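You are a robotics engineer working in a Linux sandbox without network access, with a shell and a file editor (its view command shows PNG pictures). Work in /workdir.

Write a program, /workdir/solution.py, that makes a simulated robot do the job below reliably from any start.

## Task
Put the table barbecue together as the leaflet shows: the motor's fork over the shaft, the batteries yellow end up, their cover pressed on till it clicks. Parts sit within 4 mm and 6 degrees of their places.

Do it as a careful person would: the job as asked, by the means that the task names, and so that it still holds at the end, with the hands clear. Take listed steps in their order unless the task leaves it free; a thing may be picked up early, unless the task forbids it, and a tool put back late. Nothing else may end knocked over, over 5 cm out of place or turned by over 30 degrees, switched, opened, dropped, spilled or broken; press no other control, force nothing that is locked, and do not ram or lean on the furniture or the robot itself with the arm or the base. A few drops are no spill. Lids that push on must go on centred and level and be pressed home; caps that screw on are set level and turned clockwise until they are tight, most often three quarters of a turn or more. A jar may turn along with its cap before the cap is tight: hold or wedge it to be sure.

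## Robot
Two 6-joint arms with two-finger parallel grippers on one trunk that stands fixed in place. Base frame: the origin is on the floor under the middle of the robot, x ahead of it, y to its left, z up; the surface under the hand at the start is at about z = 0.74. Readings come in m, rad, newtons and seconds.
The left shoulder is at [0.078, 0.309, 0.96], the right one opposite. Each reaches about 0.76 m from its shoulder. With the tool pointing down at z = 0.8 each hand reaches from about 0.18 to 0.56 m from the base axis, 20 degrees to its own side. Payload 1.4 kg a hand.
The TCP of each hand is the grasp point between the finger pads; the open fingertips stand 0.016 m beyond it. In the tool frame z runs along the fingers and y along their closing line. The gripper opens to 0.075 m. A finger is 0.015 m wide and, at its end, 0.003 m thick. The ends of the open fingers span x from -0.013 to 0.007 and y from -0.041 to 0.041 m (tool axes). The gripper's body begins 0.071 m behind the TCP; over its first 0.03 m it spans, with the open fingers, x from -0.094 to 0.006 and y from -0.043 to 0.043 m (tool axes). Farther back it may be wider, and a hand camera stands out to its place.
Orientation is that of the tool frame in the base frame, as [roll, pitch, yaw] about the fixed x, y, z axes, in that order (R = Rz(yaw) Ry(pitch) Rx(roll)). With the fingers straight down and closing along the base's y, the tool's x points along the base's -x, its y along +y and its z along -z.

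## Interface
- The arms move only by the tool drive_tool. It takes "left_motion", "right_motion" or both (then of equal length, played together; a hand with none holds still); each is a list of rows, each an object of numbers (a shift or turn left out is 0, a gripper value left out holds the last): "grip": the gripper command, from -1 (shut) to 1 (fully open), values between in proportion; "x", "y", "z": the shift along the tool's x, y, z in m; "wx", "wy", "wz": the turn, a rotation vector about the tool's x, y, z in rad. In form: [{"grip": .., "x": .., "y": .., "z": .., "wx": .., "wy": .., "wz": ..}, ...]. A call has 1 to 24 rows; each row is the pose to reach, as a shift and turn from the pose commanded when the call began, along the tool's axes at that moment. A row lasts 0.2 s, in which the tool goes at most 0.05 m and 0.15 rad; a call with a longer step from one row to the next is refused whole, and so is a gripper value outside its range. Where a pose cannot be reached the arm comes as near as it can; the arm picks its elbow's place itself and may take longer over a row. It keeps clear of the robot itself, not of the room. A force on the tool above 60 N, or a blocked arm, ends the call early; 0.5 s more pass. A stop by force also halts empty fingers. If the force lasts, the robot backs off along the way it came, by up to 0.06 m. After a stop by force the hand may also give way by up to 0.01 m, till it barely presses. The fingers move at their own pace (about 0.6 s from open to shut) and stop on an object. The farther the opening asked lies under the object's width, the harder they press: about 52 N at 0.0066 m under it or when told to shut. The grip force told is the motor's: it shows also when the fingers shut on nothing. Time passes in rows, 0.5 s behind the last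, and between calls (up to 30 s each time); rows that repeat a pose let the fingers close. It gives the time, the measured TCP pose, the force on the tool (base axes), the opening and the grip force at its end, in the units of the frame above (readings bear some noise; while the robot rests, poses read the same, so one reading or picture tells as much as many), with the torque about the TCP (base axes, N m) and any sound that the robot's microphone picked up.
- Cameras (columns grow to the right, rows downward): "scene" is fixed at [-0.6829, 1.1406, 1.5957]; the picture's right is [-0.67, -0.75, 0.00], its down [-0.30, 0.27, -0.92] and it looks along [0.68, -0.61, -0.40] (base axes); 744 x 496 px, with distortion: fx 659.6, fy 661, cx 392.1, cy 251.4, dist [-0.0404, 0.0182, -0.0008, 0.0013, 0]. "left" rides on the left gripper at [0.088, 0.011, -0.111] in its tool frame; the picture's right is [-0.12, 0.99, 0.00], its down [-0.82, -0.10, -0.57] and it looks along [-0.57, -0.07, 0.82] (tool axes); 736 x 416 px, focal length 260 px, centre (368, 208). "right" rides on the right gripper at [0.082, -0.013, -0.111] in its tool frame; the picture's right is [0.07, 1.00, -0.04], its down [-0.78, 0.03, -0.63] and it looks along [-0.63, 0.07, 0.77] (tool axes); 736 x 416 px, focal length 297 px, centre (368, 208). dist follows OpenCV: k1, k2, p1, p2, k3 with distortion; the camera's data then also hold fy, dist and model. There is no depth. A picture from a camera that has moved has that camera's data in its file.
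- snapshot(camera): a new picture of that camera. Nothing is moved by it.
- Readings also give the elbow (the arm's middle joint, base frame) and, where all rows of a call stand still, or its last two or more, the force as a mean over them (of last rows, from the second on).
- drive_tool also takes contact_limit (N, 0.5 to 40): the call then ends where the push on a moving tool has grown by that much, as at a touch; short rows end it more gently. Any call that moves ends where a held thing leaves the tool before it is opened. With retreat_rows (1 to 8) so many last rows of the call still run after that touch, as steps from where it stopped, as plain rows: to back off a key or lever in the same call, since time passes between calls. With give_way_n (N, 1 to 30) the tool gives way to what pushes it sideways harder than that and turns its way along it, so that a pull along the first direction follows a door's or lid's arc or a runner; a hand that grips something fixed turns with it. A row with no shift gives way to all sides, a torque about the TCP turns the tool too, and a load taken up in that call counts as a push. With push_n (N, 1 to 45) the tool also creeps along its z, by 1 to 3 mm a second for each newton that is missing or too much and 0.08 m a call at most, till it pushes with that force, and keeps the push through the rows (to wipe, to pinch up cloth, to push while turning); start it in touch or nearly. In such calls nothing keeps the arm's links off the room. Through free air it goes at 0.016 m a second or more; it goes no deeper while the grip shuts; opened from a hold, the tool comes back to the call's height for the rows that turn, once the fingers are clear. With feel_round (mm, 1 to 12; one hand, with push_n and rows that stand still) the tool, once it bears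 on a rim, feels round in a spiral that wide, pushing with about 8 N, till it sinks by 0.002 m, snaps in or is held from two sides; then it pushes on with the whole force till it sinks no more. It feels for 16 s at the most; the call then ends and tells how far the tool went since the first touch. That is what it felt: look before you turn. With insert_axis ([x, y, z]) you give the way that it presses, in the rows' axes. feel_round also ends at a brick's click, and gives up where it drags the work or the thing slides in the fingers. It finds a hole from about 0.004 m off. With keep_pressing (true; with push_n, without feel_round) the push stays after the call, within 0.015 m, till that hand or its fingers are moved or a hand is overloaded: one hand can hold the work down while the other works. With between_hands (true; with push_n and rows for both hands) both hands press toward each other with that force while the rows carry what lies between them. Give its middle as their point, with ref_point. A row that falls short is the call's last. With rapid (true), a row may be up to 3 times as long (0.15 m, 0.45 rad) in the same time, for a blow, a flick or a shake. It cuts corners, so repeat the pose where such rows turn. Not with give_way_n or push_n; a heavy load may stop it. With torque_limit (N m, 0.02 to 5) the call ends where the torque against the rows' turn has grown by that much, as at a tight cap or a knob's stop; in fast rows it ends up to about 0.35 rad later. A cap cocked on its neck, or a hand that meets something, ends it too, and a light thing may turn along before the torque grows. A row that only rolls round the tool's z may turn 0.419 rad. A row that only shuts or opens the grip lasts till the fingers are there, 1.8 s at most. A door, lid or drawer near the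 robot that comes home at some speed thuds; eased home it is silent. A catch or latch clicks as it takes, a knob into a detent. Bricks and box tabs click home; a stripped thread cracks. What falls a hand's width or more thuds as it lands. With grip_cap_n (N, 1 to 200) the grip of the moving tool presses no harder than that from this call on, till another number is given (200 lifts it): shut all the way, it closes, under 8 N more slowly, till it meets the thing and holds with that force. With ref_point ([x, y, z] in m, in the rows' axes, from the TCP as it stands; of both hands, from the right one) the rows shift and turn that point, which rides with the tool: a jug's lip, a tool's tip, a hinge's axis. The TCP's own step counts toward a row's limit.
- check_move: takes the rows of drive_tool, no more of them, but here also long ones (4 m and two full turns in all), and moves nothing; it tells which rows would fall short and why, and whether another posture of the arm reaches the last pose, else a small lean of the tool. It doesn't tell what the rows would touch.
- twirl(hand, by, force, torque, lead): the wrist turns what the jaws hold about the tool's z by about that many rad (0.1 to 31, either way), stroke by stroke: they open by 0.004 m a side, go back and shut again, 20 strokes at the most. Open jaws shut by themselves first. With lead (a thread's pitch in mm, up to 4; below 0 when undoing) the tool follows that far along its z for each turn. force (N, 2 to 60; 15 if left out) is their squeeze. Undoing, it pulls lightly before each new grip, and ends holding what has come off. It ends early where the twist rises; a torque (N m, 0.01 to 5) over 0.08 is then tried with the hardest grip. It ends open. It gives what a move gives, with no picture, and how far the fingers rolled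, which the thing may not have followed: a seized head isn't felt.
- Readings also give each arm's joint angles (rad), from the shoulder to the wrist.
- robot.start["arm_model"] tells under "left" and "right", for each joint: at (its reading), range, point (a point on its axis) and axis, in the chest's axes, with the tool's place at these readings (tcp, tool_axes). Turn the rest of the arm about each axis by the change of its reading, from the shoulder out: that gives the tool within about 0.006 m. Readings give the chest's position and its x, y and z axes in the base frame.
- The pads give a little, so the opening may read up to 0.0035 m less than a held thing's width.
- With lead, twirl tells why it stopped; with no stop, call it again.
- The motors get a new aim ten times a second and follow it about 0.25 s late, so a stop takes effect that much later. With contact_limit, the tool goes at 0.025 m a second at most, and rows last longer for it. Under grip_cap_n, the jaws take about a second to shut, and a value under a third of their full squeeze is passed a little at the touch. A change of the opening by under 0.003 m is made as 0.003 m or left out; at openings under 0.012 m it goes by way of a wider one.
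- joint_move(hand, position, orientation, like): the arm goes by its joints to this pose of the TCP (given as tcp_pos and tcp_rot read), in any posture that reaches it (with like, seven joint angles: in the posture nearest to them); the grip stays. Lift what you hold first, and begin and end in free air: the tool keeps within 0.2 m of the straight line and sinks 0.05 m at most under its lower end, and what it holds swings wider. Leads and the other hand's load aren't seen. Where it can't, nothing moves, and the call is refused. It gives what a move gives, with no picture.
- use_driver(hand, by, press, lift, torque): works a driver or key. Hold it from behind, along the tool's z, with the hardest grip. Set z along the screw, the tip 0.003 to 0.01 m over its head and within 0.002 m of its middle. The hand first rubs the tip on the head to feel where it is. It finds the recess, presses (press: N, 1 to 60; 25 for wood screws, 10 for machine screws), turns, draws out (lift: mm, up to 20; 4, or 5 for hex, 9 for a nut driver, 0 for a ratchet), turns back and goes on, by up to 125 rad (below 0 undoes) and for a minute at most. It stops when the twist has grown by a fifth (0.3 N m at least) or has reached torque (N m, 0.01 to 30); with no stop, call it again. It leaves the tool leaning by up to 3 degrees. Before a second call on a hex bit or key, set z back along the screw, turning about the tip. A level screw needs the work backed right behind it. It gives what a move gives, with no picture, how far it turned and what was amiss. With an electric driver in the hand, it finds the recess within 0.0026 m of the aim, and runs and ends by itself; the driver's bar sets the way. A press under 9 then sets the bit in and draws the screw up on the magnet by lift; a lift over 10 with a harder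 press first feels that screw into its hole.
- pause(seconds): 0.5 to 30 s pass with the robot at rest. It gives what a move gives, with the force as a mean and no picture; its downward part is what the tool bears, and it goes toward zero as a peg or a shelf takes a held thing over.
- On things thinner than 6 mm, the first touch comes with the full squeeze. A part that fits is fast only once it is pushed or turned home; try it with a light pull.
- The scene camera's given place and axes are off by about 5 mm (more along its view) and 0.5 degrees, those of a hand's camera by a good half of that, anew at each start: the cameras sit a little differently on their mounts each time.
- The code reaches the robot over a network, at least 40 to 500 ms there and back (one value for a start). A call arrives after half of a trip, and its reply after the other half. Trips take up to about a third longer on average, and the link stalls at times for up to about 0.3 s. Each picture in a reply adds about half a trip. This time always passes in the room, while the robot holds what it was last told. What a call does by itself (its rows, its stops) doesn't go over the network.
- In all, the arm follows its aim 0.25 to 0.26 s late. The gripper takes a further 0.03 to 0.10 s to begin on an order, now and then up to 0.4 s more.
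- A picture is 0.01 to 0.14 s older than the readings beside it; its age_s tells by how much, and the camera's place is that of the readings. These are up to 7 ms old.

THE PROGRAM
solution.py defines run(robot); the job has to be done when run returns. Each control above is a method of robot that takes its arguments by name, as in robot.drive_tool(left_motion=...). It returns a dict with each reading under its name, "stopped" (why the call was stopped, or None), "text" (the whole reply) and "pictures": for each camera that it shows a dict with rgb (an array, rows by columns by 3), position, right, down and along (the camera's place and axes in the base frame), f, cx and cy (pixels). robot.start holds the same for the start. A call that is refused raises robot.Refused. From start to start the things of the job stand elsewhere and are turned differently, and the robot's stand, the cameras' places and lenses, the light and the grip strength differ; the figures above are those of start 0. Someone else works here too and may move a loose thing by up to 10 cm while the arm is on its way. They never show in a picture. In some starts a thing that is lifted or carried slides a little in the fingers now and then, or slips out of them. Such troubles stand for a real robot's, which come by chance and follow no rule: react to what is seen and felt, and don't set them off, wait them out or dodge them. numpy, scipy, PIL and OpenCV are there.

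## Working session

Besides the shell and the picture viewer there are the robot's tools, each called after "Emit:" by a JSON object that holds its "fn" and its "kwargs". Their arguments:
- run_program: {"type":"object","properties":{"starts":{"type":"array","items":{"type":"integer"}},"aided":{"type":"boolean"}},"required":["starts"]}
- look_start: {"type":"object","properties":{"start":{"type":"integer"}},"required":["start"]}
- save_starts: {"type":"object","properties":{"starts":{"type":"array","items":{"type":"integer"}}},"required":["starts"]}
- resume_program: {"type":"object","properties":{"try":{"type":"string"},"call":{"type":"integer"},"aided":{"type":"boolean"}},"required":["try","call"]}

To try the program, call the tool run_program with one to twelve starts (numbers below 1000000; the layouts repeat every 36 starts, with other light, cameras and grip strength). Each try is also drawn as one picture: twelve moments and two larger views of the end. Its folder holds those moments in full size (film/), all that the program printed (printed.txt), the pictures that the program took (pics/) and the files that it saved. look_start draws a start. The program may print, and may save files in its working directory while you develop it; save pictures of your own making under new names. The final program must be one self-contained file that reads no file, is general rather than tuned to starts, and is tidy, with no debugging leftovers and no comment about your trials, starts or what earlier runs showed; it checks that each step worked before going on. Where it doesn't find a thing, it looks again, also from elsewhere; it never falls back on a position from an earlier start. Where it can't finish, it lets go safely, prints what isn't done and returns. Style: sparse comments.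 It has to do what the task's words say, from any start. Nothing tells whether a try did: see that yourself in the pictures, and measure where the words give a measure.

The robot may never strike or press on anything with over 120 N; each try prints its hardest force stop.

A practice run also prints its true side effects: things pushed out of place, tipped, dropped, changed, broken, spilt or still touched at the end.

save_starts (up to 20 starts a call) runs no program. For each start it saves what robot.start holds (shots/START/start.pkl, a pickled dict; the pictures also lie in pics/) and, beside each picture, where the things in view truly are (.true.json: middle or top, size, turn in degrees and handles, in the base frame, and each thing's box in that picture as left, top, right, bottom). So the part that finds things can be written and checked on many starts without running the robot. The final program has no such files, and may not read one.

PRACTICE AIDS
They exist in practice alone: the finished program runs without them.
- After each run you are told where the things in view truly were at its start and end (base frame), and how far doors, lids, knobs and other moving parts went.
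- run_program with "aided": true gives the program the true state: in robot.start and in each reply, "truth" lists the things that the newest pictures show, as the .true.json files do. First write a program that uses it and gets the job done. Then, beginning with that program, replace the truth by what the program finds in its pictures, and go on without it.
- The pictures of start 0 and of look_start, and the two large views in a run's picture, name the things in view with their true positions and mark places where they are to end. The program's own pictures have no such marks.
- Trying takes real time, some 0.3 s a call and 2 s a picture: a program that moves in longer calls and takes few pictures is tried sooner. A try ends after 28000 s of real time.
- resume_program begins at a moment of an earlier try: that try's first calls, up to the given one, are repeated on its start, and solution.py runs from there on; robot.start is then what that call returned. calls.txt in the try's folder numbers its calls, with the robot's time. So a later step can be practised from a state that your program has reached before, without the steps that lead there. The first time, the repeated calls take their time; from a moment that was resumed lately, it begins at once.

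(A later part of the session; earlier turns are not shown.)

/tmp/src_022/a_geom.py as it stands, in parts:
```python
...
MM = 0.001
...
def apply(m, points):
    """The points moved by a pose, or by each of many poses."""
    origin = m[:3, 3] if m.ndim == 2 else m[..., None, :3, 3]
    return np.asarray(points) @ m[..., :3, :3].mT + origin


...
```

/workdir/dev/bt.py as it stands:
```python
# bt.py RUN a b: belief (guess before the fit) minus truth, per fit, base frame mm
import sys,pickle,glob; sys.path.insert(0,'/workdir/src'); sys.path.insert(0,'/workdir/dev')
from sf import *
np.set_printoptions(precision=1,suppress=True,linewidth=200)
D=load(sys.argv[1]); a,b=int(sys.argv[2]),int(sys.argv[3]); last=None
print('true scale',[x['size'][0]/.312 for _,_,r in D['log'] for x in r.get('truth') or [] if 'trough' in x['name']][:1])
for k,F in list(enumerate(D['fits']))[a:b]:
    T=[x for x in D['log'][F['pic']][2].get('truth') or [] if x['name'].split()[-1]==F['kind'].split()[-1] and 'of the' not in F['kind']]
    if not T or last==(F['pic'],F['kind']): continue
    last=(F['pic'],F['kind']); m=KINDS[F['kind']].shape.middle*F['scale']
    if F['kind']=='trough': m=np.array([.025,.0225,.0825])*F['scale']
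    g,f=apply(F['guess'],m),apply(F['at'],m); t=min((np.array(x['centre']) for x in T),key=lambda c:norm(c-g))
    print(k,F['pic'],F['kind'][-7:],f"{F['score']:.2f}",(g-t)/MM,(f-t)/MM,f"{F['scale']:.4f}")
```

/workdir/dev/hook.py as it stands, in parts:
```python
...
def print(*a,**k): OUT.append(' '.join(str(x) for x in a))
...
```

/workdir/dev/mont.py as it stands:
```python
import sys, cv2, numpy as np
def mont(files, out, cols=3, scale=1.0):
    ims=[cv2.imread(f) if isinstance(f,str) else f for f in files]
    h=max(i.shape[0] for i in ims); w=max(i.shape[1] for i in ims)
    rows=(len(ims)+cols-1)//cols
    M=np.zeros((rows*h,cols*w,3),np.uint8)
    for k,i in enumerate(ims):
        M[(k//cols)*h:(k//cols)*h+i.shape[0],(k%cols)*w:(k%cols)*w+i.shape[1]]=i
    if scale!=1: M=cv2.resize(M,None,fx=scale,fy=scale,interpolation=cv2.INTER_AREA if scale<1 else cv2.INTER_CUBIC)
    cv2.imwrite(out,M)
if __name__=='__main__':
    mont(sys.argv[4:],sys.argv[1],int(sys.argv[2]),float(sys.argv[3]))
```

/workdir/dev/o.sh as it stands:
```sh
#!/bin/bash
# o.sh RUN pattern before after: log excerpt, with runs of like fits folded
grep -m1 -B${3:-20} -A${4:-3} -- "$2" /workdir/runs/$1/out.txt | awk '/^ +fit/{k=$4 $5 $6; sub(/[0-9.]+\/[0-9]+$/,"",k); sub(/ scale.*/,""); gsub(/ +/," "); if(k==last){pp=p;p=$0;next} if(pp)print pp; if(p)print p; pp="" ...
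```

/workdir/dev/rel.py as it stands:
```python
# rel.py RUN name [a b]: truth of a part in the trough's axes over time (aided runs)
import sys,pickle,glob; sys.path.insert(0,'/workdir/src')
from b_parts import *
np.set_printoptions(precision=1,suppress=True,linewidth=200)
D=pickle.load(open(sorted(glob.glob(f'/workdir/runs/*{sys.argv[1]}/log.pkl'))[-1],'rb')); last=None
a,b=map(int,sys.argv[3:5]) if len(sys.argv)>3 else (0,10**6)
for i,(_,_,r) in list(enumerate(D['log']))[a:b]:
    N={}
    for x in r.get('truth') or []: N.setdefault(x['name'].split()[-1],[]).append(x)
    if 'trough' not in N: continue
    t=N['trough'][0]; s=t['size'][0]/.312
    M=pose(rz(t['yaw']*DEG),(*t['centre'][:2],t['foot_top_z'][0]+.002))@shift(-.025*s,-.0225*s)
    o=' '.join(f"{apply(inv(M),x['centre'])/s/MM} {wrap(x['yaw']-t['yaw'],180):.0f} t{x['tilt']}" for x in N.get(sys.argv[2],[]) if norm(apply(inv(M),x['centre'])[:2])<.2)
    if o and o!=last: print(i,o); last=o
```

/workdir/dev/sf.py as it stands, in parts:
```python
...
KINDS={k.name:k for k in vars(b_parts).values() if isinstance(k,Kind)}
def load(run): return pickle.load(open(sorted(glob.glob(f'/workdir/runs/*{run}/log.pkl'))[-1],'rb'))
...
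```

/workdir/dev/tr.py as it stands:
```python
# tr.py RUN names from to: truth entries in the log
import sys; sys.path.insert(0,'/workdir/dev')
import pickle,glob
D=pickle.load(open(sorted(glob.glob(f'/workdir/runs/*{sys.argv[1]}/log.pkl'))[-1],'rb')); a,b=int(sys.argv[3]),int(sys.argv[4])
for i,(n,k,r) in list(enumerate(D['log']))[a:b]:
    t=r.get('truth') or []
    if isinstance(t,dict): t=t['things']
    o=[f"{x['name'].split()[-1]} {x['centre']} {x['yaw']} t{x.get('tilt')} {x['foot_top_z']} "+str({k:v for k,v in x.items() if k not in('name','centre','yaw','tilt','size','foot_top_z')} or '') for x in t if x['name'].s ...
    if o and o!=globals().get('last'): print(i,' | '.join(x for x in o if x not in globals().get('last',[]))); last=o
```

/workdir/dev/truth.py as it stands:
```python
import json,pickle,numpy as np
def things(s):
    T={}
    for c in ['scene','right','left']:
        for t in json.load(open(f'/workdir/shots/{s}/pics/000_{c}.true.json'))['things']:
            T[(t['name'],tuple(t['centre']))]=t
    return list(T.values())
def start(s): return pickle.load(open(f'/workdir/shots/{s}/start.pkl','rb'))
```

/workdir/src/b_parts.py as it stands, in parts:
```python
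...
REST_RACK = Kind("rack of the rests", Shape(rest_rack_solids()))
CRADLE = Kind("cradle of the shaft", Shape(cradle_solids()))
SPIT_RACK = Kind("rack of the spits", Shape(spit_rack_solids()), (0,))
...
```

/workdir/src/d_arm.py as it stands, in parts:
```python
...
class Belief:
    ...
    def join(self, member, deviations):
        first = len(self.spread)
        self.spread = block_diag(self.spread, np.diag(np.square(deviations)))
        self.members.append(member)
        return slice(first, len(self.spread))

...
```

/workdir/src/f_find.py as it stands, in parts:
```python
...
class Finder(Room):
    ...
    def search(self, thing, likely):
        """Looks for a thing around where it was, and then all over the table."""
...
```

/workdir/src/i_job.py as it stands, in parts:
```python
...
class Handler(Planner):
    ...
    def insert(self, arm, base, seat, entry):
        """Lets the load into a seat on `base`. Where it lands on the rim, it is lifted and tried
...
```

```bash
cd /workdir && python dev/rel.py 023_start42 shaft 225 262; python dev/bt.py 023_start42 473 497;  python dev/sf.py 023_start42 2 0 p239 p251 p256 f483
```

```text
236 [ 16.9  95.4 141.3] 0 t15
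238 [ 12.2  97.8 132.5] 0 t15
240 [ 12.2  97.8 126.6] 0 t15
241 [ 12.2  97.8 123.6] 0 t16
242 [ 13.   95.8 120.7] 0 t16
243 [ 14.   96.7 118.7] 0 t16
244 [ 12.   95.9 131.5] 0 t16
245 [ 14.   96.7 125.6] 0 t16
246 [ 15.2  98.5 123.6] 0 t16
247 [ 13.   95.8 120.7] 0 t16
248 [ 15.9  95.5 118.7] 0 t16
249 [ 18.   96.2 116.8] 0 t17
250 [ 17.9  95.3 114.8] 0 t17
true scale [1.0192307692307692]
473 227 m shaft 0.58 [-2.8 -3.3  3.6] [-2.8 -3.7  3.6] 1.0235
477 230 m shaft 0.61 [-2.9 -3.2  3.7] [-2.9 -3.   3.8] 1.0235
479 233 m shaft 0.52 [-2.7 -3.   3.9] [-2.9 -3.1  6.5] 1.0235
480 237 trough 0.55 [-15.8  -2.8   4.4] [-11.9  -4.6   4.3] 1.0235
482 237 m shaft 0.46 [ 1.4 -2.8  4.5] [ 1.  -1.9 -0.6] 1.0235
483 239 trough 0.57 [-11.2  -4.2   4.2] [-11.2  -4.4   4. ] 1.0235
485 239 m shaft 0.40 [ 1.3 -2.3  4.1] [ 1.2 -1.1 -3.3] 1.0235
486 251 trough 0.54 [-11.2  -3.3   4.2] [-12.3  -4.2   3. ] 1.0235
488 251 m shaft 0.37 [ 0.7 -3.   2.7] [ 0.2 -1.8 -4.1] 1.0235
489 256 trough 0.52 [-10.7  -4.8   4.2] [-7.9 -4.2  3.9] 1.0235
491 256 m shaft 0.25 [-126.9  160.1  108.8] [-126.7  161.2  109.8] 1.0235
```

View /workdir/view/a.png

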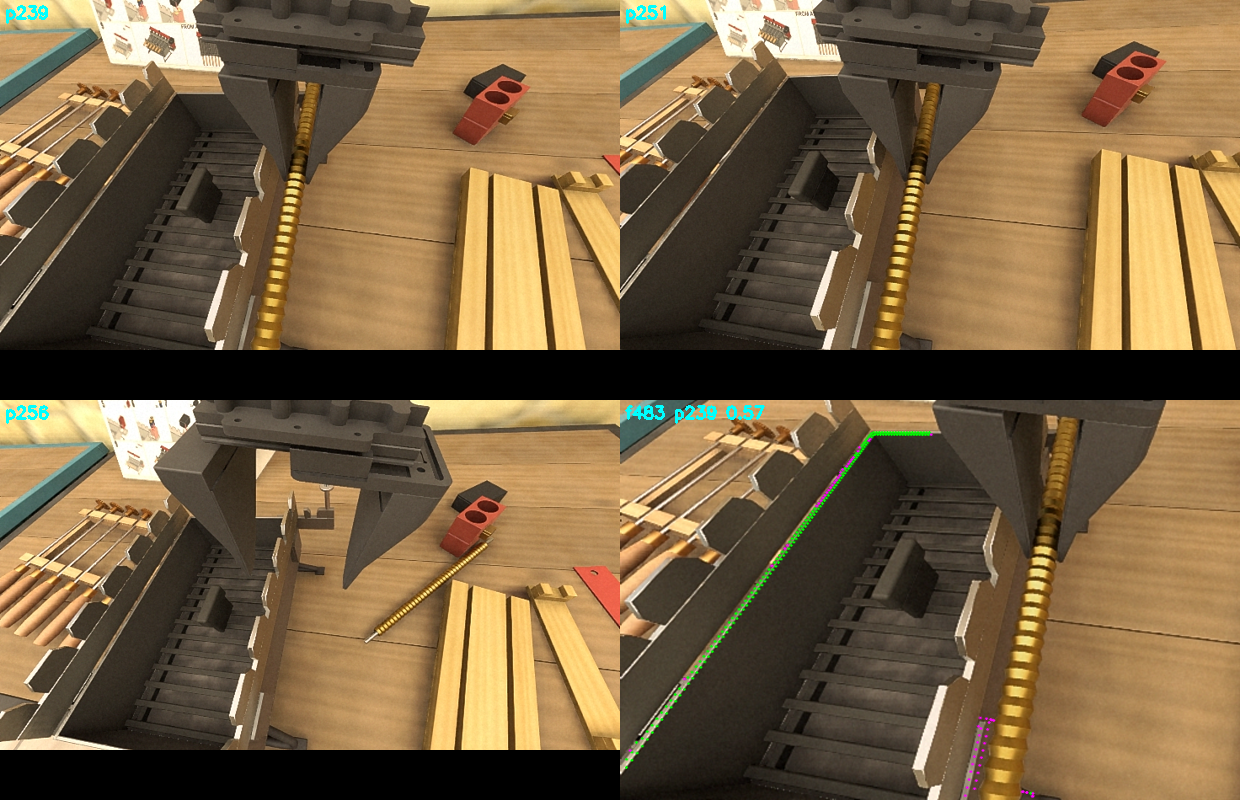

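```bash
cd /workdir && python dev/bt.py 023_start42 215 482 | grep -v grate | awk '{$NF="";print}' | tail -42; grep -E "NOTE|  end" runs/023_start42/out.txt | tail -n +7 | head -20 | sed 's/  */ /g' | cut -c1-80
```

```text
374 187 it rest 0.65 [-18.4 -0.1 2.4] [-18.3 -1.1 1.7] 
375 185 it rest 0.72 [-19.1 -0. 2.4] [-19.1 0. 2.4] 
376 187 it rest 0.65 [-19.1 -0. 2.4] [-18.3 -1.1 1.7] 
377 185 it rest 0.72 [-19.1 -0. 2.4] [-19.1 0. 2.4] 
378 187 it rest 0.65 [-19.1 -0. 2.4] [-18.3 -1.1 1.7] 
379 185 it rest 0.72 [-18.2 -1.2 1.5] [-19.1 -0. 2.3] 
380 187 it rest 0.66 [-18.2 -1.2 1.5] [-18.2 -1.3 1.4] 
381 185 it rest 0.72 [-18.1 -1.3 1.4] [-19.1 -0. 2.3] 
382 187 it rest 0.66 [-18.1 -1.3 1.4] [-18.1 -1.3 1.4] 
383 185 it rest 0.72 [-18.4 -0.1 2.4] [-19.1 -0. 2.3] 
384 187 it rest 0.62 [-18.7 -0.1 2.4] [-18.3 -0.9 1.6] 
387 190 it rest 0.65 [-16.2 -4.3 4.1] [-16.9 -2.6 3.5] 
391 193 it rest 0.62 [-16.8 -2.5 3.6] [-16.9 -1.7 3.1] 
393 196 it rest 0.64 [-17. -2.8 3.3] [-16.3 -3.1 2.7] 
404 200 trough 0.62 [-18. -2. 4.2] [-18. -4.2 5.4] 
406 200 it rest 0.41 [-16.7 -1.6 8.4] [-17.2 -1.8 7.5] 
417 202 trough 0.61 [-18. -2.1 4.3] [-19.9 -1.1 3.5] 
419 202 it rest 0.65 [-17.9 -0.6 3.1] [-18. -0.5 3.2] 
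430 213 trough 0.66 [-18.6 -1.8 4.2] [-19.2 -1.6 4.4] 
432 213 it rest 0.62 [-17.9 -0.3 3.2] [-18. -0.2 3.2] 
443 218 trough 0.61 [-18.7 -1.8 4.3] [-19. -2. 3.9] 
445 218 it rest 0.64 [-18.8 -0.5 2.9] [-18.8 3.2 2.8] 
451 222 trough 0.63 [-18.8 -1.7 4.2] [-14.6 -2.8 4.8] 
453 224 trough 0.60 [-16.9 -2.1 4.2] [-14.9 -3.7 3.9] 
455 222 it rest 0.66 [-15.6 -1.5 2.9] [-14.8 -1.6 3.1] 
457 224 it rest 0.72 [-15.6 -1.5 2.9] [-13.9 -2.5 2.6] 
459 222 it rest 0.65 [-15.6 -1.5 2.9] [-14.6 -1.7 3.2] 
460 224 it rest 0.72 [-15.6 -1.5 2.9] [-14. -2.4 2.6] 
461 222 it rest 0.66 [-14.8 -1.6 3.1] [-14.7 -1.7 3. ] 
462 224 it rest 0.72 [-14.8 -1.6 3.1] [-13.9 -2.4 2.6] 
463 222 it rest 0.66 [-14.8 -1.6 3. ] [-14.7 -1.7 3. ] 
464 224 it rest 0.72 [-14.8 -1.6 3. ] [-13.9 -2.4 2.6] 
465 222 it rest 0.65 [-13.9 -2.5 2.6] [-14.3 -1.7 2.9] 
466 224 it rest 0.72 [-13.9 -2.5 2.6] [-13.9 -2.6 2.5] 
467 222 it rest 0.65 [-13.9 -2.5 2.5] [-14.3 -1.7 2.8] 
468 224 it rest 0.72 [-13.9 -2.5 2.5] [-13.9 -2.6 2.5] 
469 222 it rest 0.65 [-15.6 -1.5 2.9] [-14.6 -1.7 3.2] 
470 224 it rest 0.71 [-15.1 -1.6 3. ] [-14. -2.3 2.6] 
473 227 m shaft 0.58 [-2.8 -3.3 3.6] [-2.8 -3.7 3.6] 
477 230 m shaft 0.61 [-2.9 -3.2 3.7] [-2.9 -3. 3.8] 
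479 233 m shaft 0.52 [-2.7 -3. 3.9] [-2.9 -3.1 6.5] 
480 237 trough 0.55 [-15.8 -2.8 4.4] [-11.9 -4.6 4.3] 
 end grate [True, True] [-1.4 1.4 0. 0.2 0.4 0.9]
NOTE grate:l14@10 108
NOTE c 143
 end grate [True] [-0.3 0.4 0.2 -0.1 0. -0.1]
NOTE rest:r36@10 152
 end spit rest [True] [ 3.1 -7.6 -2.5 -5.9 -5.2 0.2]
NOTE ? 183
 end spit rest [True, True] [ 0.6 -0.4 -0.2 0.1 -0. -0.1]
NOTE rest:r39@40 188
NOTE slid4 201
 end spit rest [True] [-1.2 -5. -0.1 -7. 0.4 -0.2]
NOTE ? 219
 end spit rest [True, True] [-0.9 -0.3 -0.1 0.1 0.1 -0.1]
NOTE shaft:r79@0 225
NOTE x 244
 end worm shaft [True] [ 0.6 -16.6 -7.2 0. 2. -0.7]
NOTE ? 257
 end worm shaft [True, False] [ 1.9 -4.8 12.1 -0. 0.1 -0.1]
NOTE [the worm shaft is not where it should be #262] 262
NOTE found[ 113 -163 -123 8 2 -46] 269
```

```bash
cd /workdir && cat > dev/bt.py <<'E'
# bt.py RUN [a b] [kinds]: last fit minus truth per picture, base frame mm
import sys,pickle,glob; sys.path.insert(0,'/workdir/src'); sys.path.insert(0,'/workdir/dev')
from sf import *
def errs(D):
    R={}
    for k,F in enumerate(D['fits']):
        T=[x for x in D['log'][F['pic']][2].get('truth') or [] if x['name'].split()[-1]==F['kind'].split()[-1] and 'of the' not in F['kind']]
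        if not T or (F['pic'],F['kind']) in R: continue
        m=KINDS[F['kind']].shape.middle*F['scale']
        if F['kind']=='trough': m=np.array([.025,.0225,.0825])*F['scale']
        f=apply(F['at'],m); t=min((np.array(x['centre']) for x in T),key=lambda c:norm(c-f))
        R[F['pic'],F['kind']]=(k,F['score'],(f-t)/MM,D['log'][F['pic']][1]['camera'][0],F['scale'])
    return R
if __name__=='__main__':
    D=load(sys.argv[1]); a,b=int(sys.argv[2]),int(sys.argv[3]); K=sys.argv[4:]
    print('; '.join(f"{c}{p} {n.split()[-1][:2]} f{k} .{s*100:.0f} ({e[0]:.0f},{e[1]:.0f},{e[2]:.0f})" for (p,n),(k,s,e,c,sc) in errs(D).items() if a<=p<=b and (not K or n.split()[-1] in K)))
E
python dev/bt.py 023_start42 0 260 trough rest
```

```text
l8 tr f0 .66 (-15,-20,8); r22 tr f1 .61 (14,2,40); l10 tr f2 .63 (-11,-1,2); r24 tr f3 .59 (3,-4,2); r20 tr f4 .55 (-17,-9,0); s31 tr f5 .52 (-1,-4,-7); l6 tr f6 .62 (-10,-11,2); l35 tr f87 .68 (-16,-1,2); l47 tr f104 .71 (-14,-3,5); l49 tr f117 .69 (-14,-3,5); l69 tr f130 .63 (-13,-3,4); l73 tr f143 .65 (-14,-4,4); l77 tr f156 .65 (-14,-4,5); l81 tr f169 .65 (-14,-4,5); l86 tr f182 .69 (-15,-5,4); l88 tr f190 .75 (-14,-3,4); l91 tr f192 .77 (-15,-5,4); l102 tr f194 .76 (-15,-4,5); l105 tr f196 .67 (-15,-3,5); l107 tr f198 .73 (-13,-2,4); l110 tr f220 .75 (-14,-2,5); l113 tr f224 .80 (-14,-3,4); l120 tr f239 .66 (-14,-3,5); l122 tr f252 .71 (-14,-2,5); l142 tr f265 .84 (-13,-3,5); l146 tr f278 .84 (-14,-3,4); l151 tr f291 .75 (-16,-4,4); r155 re f301 .68 (-18,-3,4); r158 re f305 .69 (-18,-2,3); r161 re f307 .73 (-18,-4,3); r164 tr f318 .70 (-18,-2,5); r164 re f320 .58 (-16,-3,3); r166 tr f331 .72 (-17,-2,5); r166 re f333 .59 (-17,-2,3); r177 tr f344 .71 (-18,-2,4); r177 re f346 .64 (-18,-2,3); r182 tr f357 .64 (-18,-2,4); r182 re f359 .54 (-18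,0,3); r185 tr f365 .44 (-20,-1,3); r187 tr f367 .55 (-18,-2,3); r185 re f369 .72 (-19,-0,2); r187 re f371 .66 (-18,-1,1); r190 re f387 .65 (-17,-3,4); r193 re f391 .62 (-17,-2,3); r196 re f393 .64 (-16,-3,3); r200 tr f404 .62 (-18,-4,5); r200 re f406 .41 (-17,-2,7); r202 tr f417 .61 (-20,-1,3); r202 re f419 .65 (-18,-0,3); r213 tr f430 .66 (-19,-2,4); r213 re f432 .62 (-18,-0,3); r218 tr f443 .61 (-19,-2,4); r218 re f445 .64 (-19,3,3); l222 tr f451 .63 (-15,-3,5); l224 tr f453 .60 (-15,-4,4); l222 re f455 .66 (-15,-2,3); l224 re f457 .72 (-14,-3,3); r237 tr f480 .55 (-12,-5,4); r239 tr f483 .57 (-11,-4,4); r251 tr f486 .54 (-12,-4,3); r256 tr f489 .52 (-8,-4,4); r259 tr f497 .47 (-17,-1,4)
```

```bash
cd /workdir && grep -E "cradle" runs/023_start42/out.txt | sed 's/  */ /g;s/cradle of the shaft//' | cut -c1-100; python dev/sf.py 023_start42 2 0 f471 f473
```

```text
 find  [ 466.7 -364.06 732.8 ] [0.75 0.55 0.74 0.55 0.56 0.45 0.56 0.44] []
 fit 58 pic 12  0.61/76 d [-1.3 -0.4 0. -0. -0. 0.3] scale 1.0247
 fit 59 pic 10  0.58/145 d [-0.1 -3.1 0.6 -0. -0.1 -1.4] scale 1.0247
 fit 60 pic 31  0.31/112 d [-0. -0.5 0.1 0. -0. -0.1] scale 1.0245
 fit 61 pic 20  0.60/477 d [-0.7 2.3 -0.3 -0. -0. 1. ] scale 1.0245
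 fit 62 pic 30  0.54/257 d [ 0.3 -0.7 -0.2 -0.1 -0. 0.1] scale 1.0247
 fit 63 pic 28  0.76/509 d [ 1.4 1.5 -0.7 0.1 0. -0. ] scale 1.0246
 fit 64 pic 26  0.67/313 d [ 0.8 -0.7 0.5 -0. -0. 0.2] scale 1.0247
 fit 65 pic 6  0.42/77 d [ 0.4 -0.5 1. -0.1 0. 0.1] scale 1.0247
 fit 66 pic 24  0.62/303 d [-0.3 -1.1 0.4 -0. -0. -0.1] scale 1.0247
 fit 471 pic 227  0.76/943 d [-0.3 1.9 -0.7 0.1 -0.1 0.2] scale 1.0236
 fit 472 pic 227  0.76/943 d [-0.3 1.9 -0.7 0.1 -0.1 0.3] scale 1.0236
 fit 475 pic 230  0.78/892 d [-0.1 1.5 -0.2 0. -0. 0.1] scale 1.0236
 fit 476 pic 230  0.78/883 d [-0.2 1.5 -0.2 0. -0. 0.1] scale 1.0236
```

View /workdir/view/a.png

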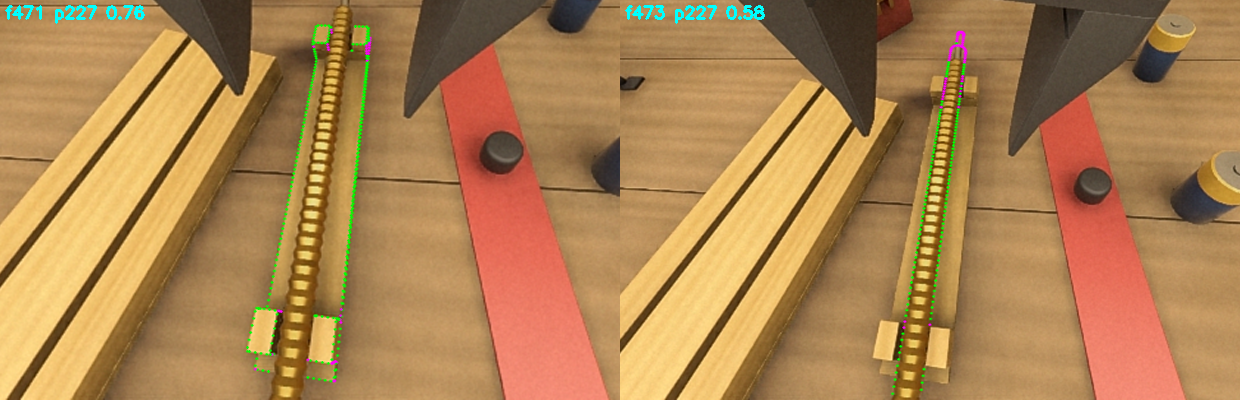

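```bash
cd /workdir && cat > /tmp/a.py <<'E'
import sys; sys.path.insert(0,'/workdir/dev')
import truth,numpy as np,pickle,glob
def rel(T,n):
    o=[]
    for part,rack,dy in (('brass worm shaft','shaft block',0),('notched spit rest','slotted block',0),('cogged spit','spit rack',90)):
        P=[t for t in T if t['name']==part]; R=[t for t in T if t['name']==rack]
        if not P: continue
        a=np.radians(P[0]['yaw']+dy); c=np.array(R[0]['centre'][:2]) if R else np.mean([p['centre'][:2] for p in P],0)
        d=np.array([(np.array(p['centre'][:2])-c)@[np.cos(a),np.sin(a)]*1000+(38 if dy and R else 0) for p in P])
        if not R and len(P)==1: o.append('?')
        if np.abs(d).max()>2.4: o.append(f'{part[-5:]}{d.round()}')
    return o
print([(n,*rel(truth.things(n),n)) for n in range(36) if rel(truth.things(n),n)])
L=pickle.load(open('/workdir/runs/023_start42/log.pkl','rb'))['log']
for i in (0,20,227): print([(t['name'][-5:],t['centre']) for t in L[i][2]['truth'] if 'shaft' in t['name']])
E
python /tmp/a.py; for s in 44 45; do grep -A400 -m1 "NOTE shaft" runs/023_start$s/out.txt | grep -E "NOTE|  end|lowered|width|find" | sed 's/  */ /g' | cut -c1-90 | head -14; done
```

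```text
[(0, '?'), (1, '?'), (2, '?'), (3, '?'), (4, '?'), (5, '?'), (6, '?'), (7, '?'), (8, '?'), (9, '?'), (10, '?'), (11, '?'), (12, '?'), (13, '?'), (14, '?'), (15, '?'), (16, '?'), (17, '?'), (18, '?'), (19, '?'), (20, '?'), (21, '?'), (22, '?'), (23, '?'), (24, '?'), (25, '?'), (26, '?'), (27, '?'), (28, '?'), (29, '?', ' spit[ 3.  1.  0. -0. -1. -2.]'), (30, '?'), (31, '?'), (32, '?'), (33, '?'), (34, '?'), (35, '?')]
[('shaft', [0.469, -0.362, 0.753])]
[('shaft', [0.469, -0.362, 0.753])]
[('shaft', [0.469, -0.362, 0.753])]
NOTE shaft:r81@20 227
 width 0.0122 miss [-0.25 0.74 0.45 0.07 -0.09 0.19]
 lowered [-0.6 -0.2 0.9 0.1 1. -0.2]
 end worm shaft [True] [ -2.6 -1.8 -14.5 0. 7.5 -1.4]
NOTE ? 252
 end worm shaft [True, True] [-2.9 -1.2 -2.5 -0. -0.5 0.7]
NOTE [the worm shaft is not where it should be #257] 257
 find worm shaft [478.27 -58.99 858.1 ] [0.63 0.51 0.63 0.51 0.58 0.46 0.54 0.43] [np.floa
NOTE found[-2 0 1 0 -1 -1] 263
 end grate [True, False] [ 0.1 -0.9 0.2 -0.2 0.1 -0. ]
 end spit rest [True, True] [ 0.1 -0.3 -0.2 -0.1 0.1 -0. ]
 end spit rest [True, True] [-0.3 -0.4 -0.2 -0.4 0. -0.1]
 end worm shaft [True, None] [ -0.4 -6. -15.6 -0. 9.5 -3.4]
NOTE ? 271
NOTE shaft:r81@20 208
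 width 0.0119 miss [ 0.87 -0.36 0.73 0. -0.34 0.03]
 lowered [ 0.7 0.3 1.4 -0.1 0.2 0.1]
 end worm shaft [True] [ -3. -2. -16. -0. 8.3 -1.2]
NOTE ? 233
 end worm shaft [True, None] [ -6.4 -3.8 -23.5 0. 9.5 -1.6]
NOTE [the worm shaft is not where it should be #238] 238
 find worm shaft [477.78 -86.25 832.22] [0.66 0.53 0.65 0.52 0.46 0.38 0.45 0.36] [np.floa
NOTE found[ 0 0 0 0 0 -1] 245
 end grate [True, False] [-1.3 -0.8 0. -0. 0.2 0.1]
 end spit rest [True, True] [-0. 0.2 -0.2 -0.3 0.1 -0. ]
 end spit rest [True, True] [ 0.2 -0.6 -0.1 -0.2 0. 0. ]
NOTE drag:l3/3>-135 253
 width 0.005 miss [ 0.5 -0.65 0.28 -0.11 0.12 0.03]
```

```bash
cd /workdir && for s in 39 42 44 45 46 47 49; do grep -E "^  slide|^  end" runs/023_start$s/out.txt | awk -v s=$s '/slide/{p=$0} /end/{print s,p,$0}' ; done | sed 's/slide//;s/end//;s/  */ /g;s/\. / /g;s/\.\]/]/g;s/True/T/g;s/False/F/g' | python3 -c "
import sys,re
for l in sys.stdin:
    g=[float(x) for x in re.search(r'\[(.*?)\]',l).group(1).split()]
    if max(g[1:])>g[0]*1.05+12 or 'F' in l: print(l.strip())
"
```

```text
39 [744 746 858 855 849] grate [T, T] [-4.3 -0.9 -1.1 0.6 0.1 -0 ]
39 [317 419 501] spit rest [T] [ 3.9 -1 13.2 -3.5 -5.7 0.2]
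39 [355 427 429] spit rest [T] [-0.6 -2.9 -0.2 -4.4 0.2 -0.1]
39 [576 609 607 635 625] spit rest [T, T] [-0.7 0.9 -0.6 1.3 0.3 -0 ]
39 [116 154 167] spit [T] [ 8 1.1 -3 0 -1.2 -0.2]
42 [ 903 1074 1088 1089 1076] grate [T, T] [-1.4 1.4 0 0.2 0.4 0.9]
42 [249 294 298] spit rest [T] [ 3.1 -7.6 -2.5 -5.9 -5.2 0.2]
42 [308 376 334] spit rest [T] [-1.2 -5 -0.1 -7 0.4 -0.2]
42 [-7 1 70] worm shaft [T] [ 0.6 -16.6 -7.2 0 2 -0.7]
42 [-125 -5 -40 -113 -196] worm shaft [T, F] [ 1.9 -4.8 12.1 -0 0.1 -0.1]
44 [227 239 244 222 227] grate [T, F] [-2.3 1.1 0 -0.2 0 0.4]
44 [218 318 423] spit rest [T] [ 4.8 -0.7 13.7 -3.7 -6.3 0.2]
44 [259 309 304] spit rest [T] [-0.5 -3.1 0.1 -4.9 0.5 -0.1]
44 [104 110 179] worm shaft [T] [ -2.6 -1.8 -14.5 0 7.5 -1.4]
44 [277 307 264 308 304] worm shaft [T, T] [-2.9 -1.2 -2.5 -0 -0.5 0.7]
44 [144 131 127 144 144] grate [T, F] [ 0.1 -0.9 0.2 -0.2 0.1 -0 ]
44 [151 139 196 151 146] worm shaft [T, None] [ -0.4 -6 -15.6 -0 9.5 -3.4]
45 [296 455 395 506 505] grate [T, F] [-2.1 -3.6 0.2 -0.1 0.4 -0.5]
45 [ 80 94 175] worm shaft [T] [ -3 -2 -16 -0 8.3 -1.2]
45 [102 124 199 119 124] worm shaft [T, None] [ -6.4 -3.8 -23.5 0 9.5 -1.6]
45 [417 418 419 435 437] grate [T, F] [-1.3 -0.8 0 -0 0.2 0.1]
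45 [368 381 390 281 46] grate [T, F] [-1.8 -1.3 0.1 -0.1 0.1 -0 ]
45 [463 475 463 518 520] spit rest [T, T] [-0.8 -0.2 -0.9 0.2 0.1 0.1]
45 [411 473 474 417 394] spit rest [T, T] [-0.6 -0.9 -0.4 -1.8 0.3 -0.4]
45 [429 434 419 442 434] grate [T, F] [-0.1 -0.7 0.3 -0.1 0.2 -0.1]
45 [473 525 534 541 541] spit rest [T, T] [-0.9 -0.4 -0.9 0 0.2 0.1]
45 [437 493 276 477 455] spit rest [T, T] [ 0.4 -0.8 0.7 -2 0.2 -0.3]
45 [ 85 96 103] battery [T] [-0.9 -1.9 4.2 -1.8 -0.3 -0 ]
45 [183 215 225 205 212] battery [T, T] [ 0.8 -0.2 2.9 -0.7 -0.3 -0 ]
45 [501 521 474 491 498] grate [T, F] [ 0.1 -0.1 0.2 -0.2 0.1 -0.1]
45 [503 538 538 555 551] spit rest [T, T] [-0.8 -0.2 -0.9 0.2 0.1 0.1]
45 [436 485 490 442 214] spit rest [T, T] [-0.6 -1.3 0 -2.4 0.3 -0.4]
45 [256 256 256 256 282] battery cover [None, T] [-0.1 0.3 -1.7 -0.1 -0.4 -0.1]
46 [116 124 191] worm shaft [T] [ 0.7 -7.9 19.9 -0 -3.6 1 ]
46 [47 61 77] battery [T] [ 0.5 1.4 10.3 1.6 -0.9 -0 ]
46 [188 209 215 207 213] battery [T, T] [ 0.9 1 2.6 -0.4 0.8 0 ]
46 [1364 1477 1452 1350 1350] grate [T, T] [-0.8 1.4 0.4 0 0.1 0.1]
47 [606 760 751 754 753] grate [T, T] [-4.3 3.4 -1.3 -0.2 0.2 0.1]
47 [103 107 154] worm shaft [T] [ -2.5 -2.1 -21.3 -0 1.2 -0.3]
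47 [522 630 574 516 628] grate [T, T] [-0.1 -1.8 -0.2 -0.2 0.3 -0.1]
47 [222 227 246] spit [T] [ 5.5 1.3 -6.6 0 -2 -0.1]
```

```bash
cd /workdir && python dev/rel.py 023_start49 grate 118 130; python dev/bt.py 023_start49 115 130; dev/o.sh 023_start49 "find grate .*float" 0 0; python dev/bt.py 023_start47 120 132;  python dev/bt.py 023_start47 300 412 battery; python dev/bt.py 023_start47 640 655 spit; python dev/tr.py 023_start47 battery 300 420 | head -20
```

```text
118 [ 3.4  3.3 76.3] 0 t0
l120 tr f190 .60 (-9,2,2); l123 tr f192 .69 (-11,3,2); l125 tr f194 .73 (-10,3,2); l123 gr f200 .34 (-9,2,-1); l125 gr f202 .42 (-9,4,1); l127 tr f216 .75 (-9,3,3); l129 tr f218 .74 (-11,1,2); l127 gr f220 .41 (-9,4,1); l129 gr f222 .39 (-10,2,1)
 find grate [424.61 38.55 794.06] [0.43 0.34 0.43 0.34 0.35 0.26 0.35 0.29] [np.float64(0.34), np.float64(0.34), np.float64(0.05)]
l121 tr f157 .67 (-3,0,5); r125 tr f159 .71 (-3,0,5); r127 tr f161 .71 (-2,-0,5); r125 gr f167 .54 (-4,1,2); r127 gr f169 .42 (-3,-1,2); r129 tr f183 .74 (-3,0,5); r131 tr f185 .70 (-3,-0,5); r129 gr f187 .61 (-4,-1,4); r131 gr f189 .46 (-3,-1,3)
r305 ba f520 .92 (-4,-1,3); r309 ba f521 .81 (-3,-0,3); r311 ba f522 .70 (-2,1,3); r313 ba f523 .75 (-2,0,3); r316 ba f524 .78 (-3,0,3); r320 ba f525 .75 (-2,-0,3); r322 ba f526 .72 (-2,1,3); r324 ba f527 .73 (-2,-0,3); r327 ba f528 .81 (-2,1,3); r330 ba f530 .73 (-4,-0,3); r333 ba f532 .87 (-4,-0,4); r338 ba f547 .86 (-3,-2,3); r340 ba f562 .87 (-4,-1,3); r352 ba f577 .84 (-3,-1,2); r357 ba f592 .76 (-4,-0,4); r359 ba f598 .4 (-137,-328,3); r363 ba f601 .72 (-4,-0,3); r365 ba f602 .79 (-5,2,2); l377 ba f603 .70 (-5,-0,3); l375 ba f604 .67 (-5,1,3); r393 ba f605 .71 (-5,-0,3); r389 ba f606 .71 (-5,-1,3); r387 ba f607 .63 (-4,-0,4); r385 ba f608 .75 (-5,-0,3); s396 ba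 f609 .71 (-4,-1,3); r400 ba f610 .77 (-4,-1,1); r403 ba f612 .81 (-4,-1,2); r406 ba f614 .85 (-4,-0,3)
l640 sp f1146 .74 (-1,2,4); l642 sp f1154 .58 (-0,-1,3); l645 sp f1158 .54 (-0,-1,3); l648 sp f1160 .62 (-0,-2,3); l655 sp f1172 .62 (1,-1,1)
300 battery [0.571, -0.56, 0.757] -9.0 t0 [0.733, 0.781]  | battery [0.704, -0.233, 0.757] 79.0 t0 [0.733, 0.781] 
332 battery [0.572, -0.56, 0.757] -9.0 t0 [0.733, 0.781] 
334 battery [0.569, -0.559, 0.77] -9.0 t1 [0.746, 0.794] 
335 battery [0.571, -0.56, 0.775] -9.0 t0 [0.75, 0.799] 
336 battery [0.359, -0.221, 0.977] 11.0 t4 [0.951, 1.002] 
337 battery [0.265, -0.212, 0.915] 18.0 t0 [0.891, 0.94] 
339 battery [0.267, -0.21, 0.906] 18.0 t0 [0.882, 0.93] 
341 battery [0.266, -0.209, 0.9] 18.0 t0 [0.876, 0.924] 
342 battery [0.266, -0.21, 0.897] 18.0 t0 [0.873, 0.922] 
343 battery [0.266, -0.21, 0.892] 18.0 t0 [0.867, 0.916] 
344 battery [0.266, -0.21, 0.888] 18.0 t0 [0.864, 0.912] 
345 battery [0.266, -0.21, 0.884] 18.0 t0 [0.859, 0.908] 
346 battery [0.266, -0.21, 0.88] 18.0 t0 [0.855, 0.904] 
347 battery [0.266, -0.21, 0.877] 18.0 t0 [0.853, 0.901] 
348 battery [0.266, -0.21, 0.873] 18.0 t0 [0.848, 0.897] 
349 battery [0.267, -0.209, 0.868] 18.0 t0 [0.844, 0.893] 
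350 battery [0.267, -0.21, 0.865] 18.0 t0 [0.84, 0.889] 
353 battery [0.266, -0.212, 0.864] 18.0 t0 [0.84, 0.889] 
407 battery [0.702, -0.233, 0.773] 79.0 t1 [0.749, 0.798] 
408 battery [0.704, -0.234, 0.777] 79.0 t0 [0.753, 0.801] 
```

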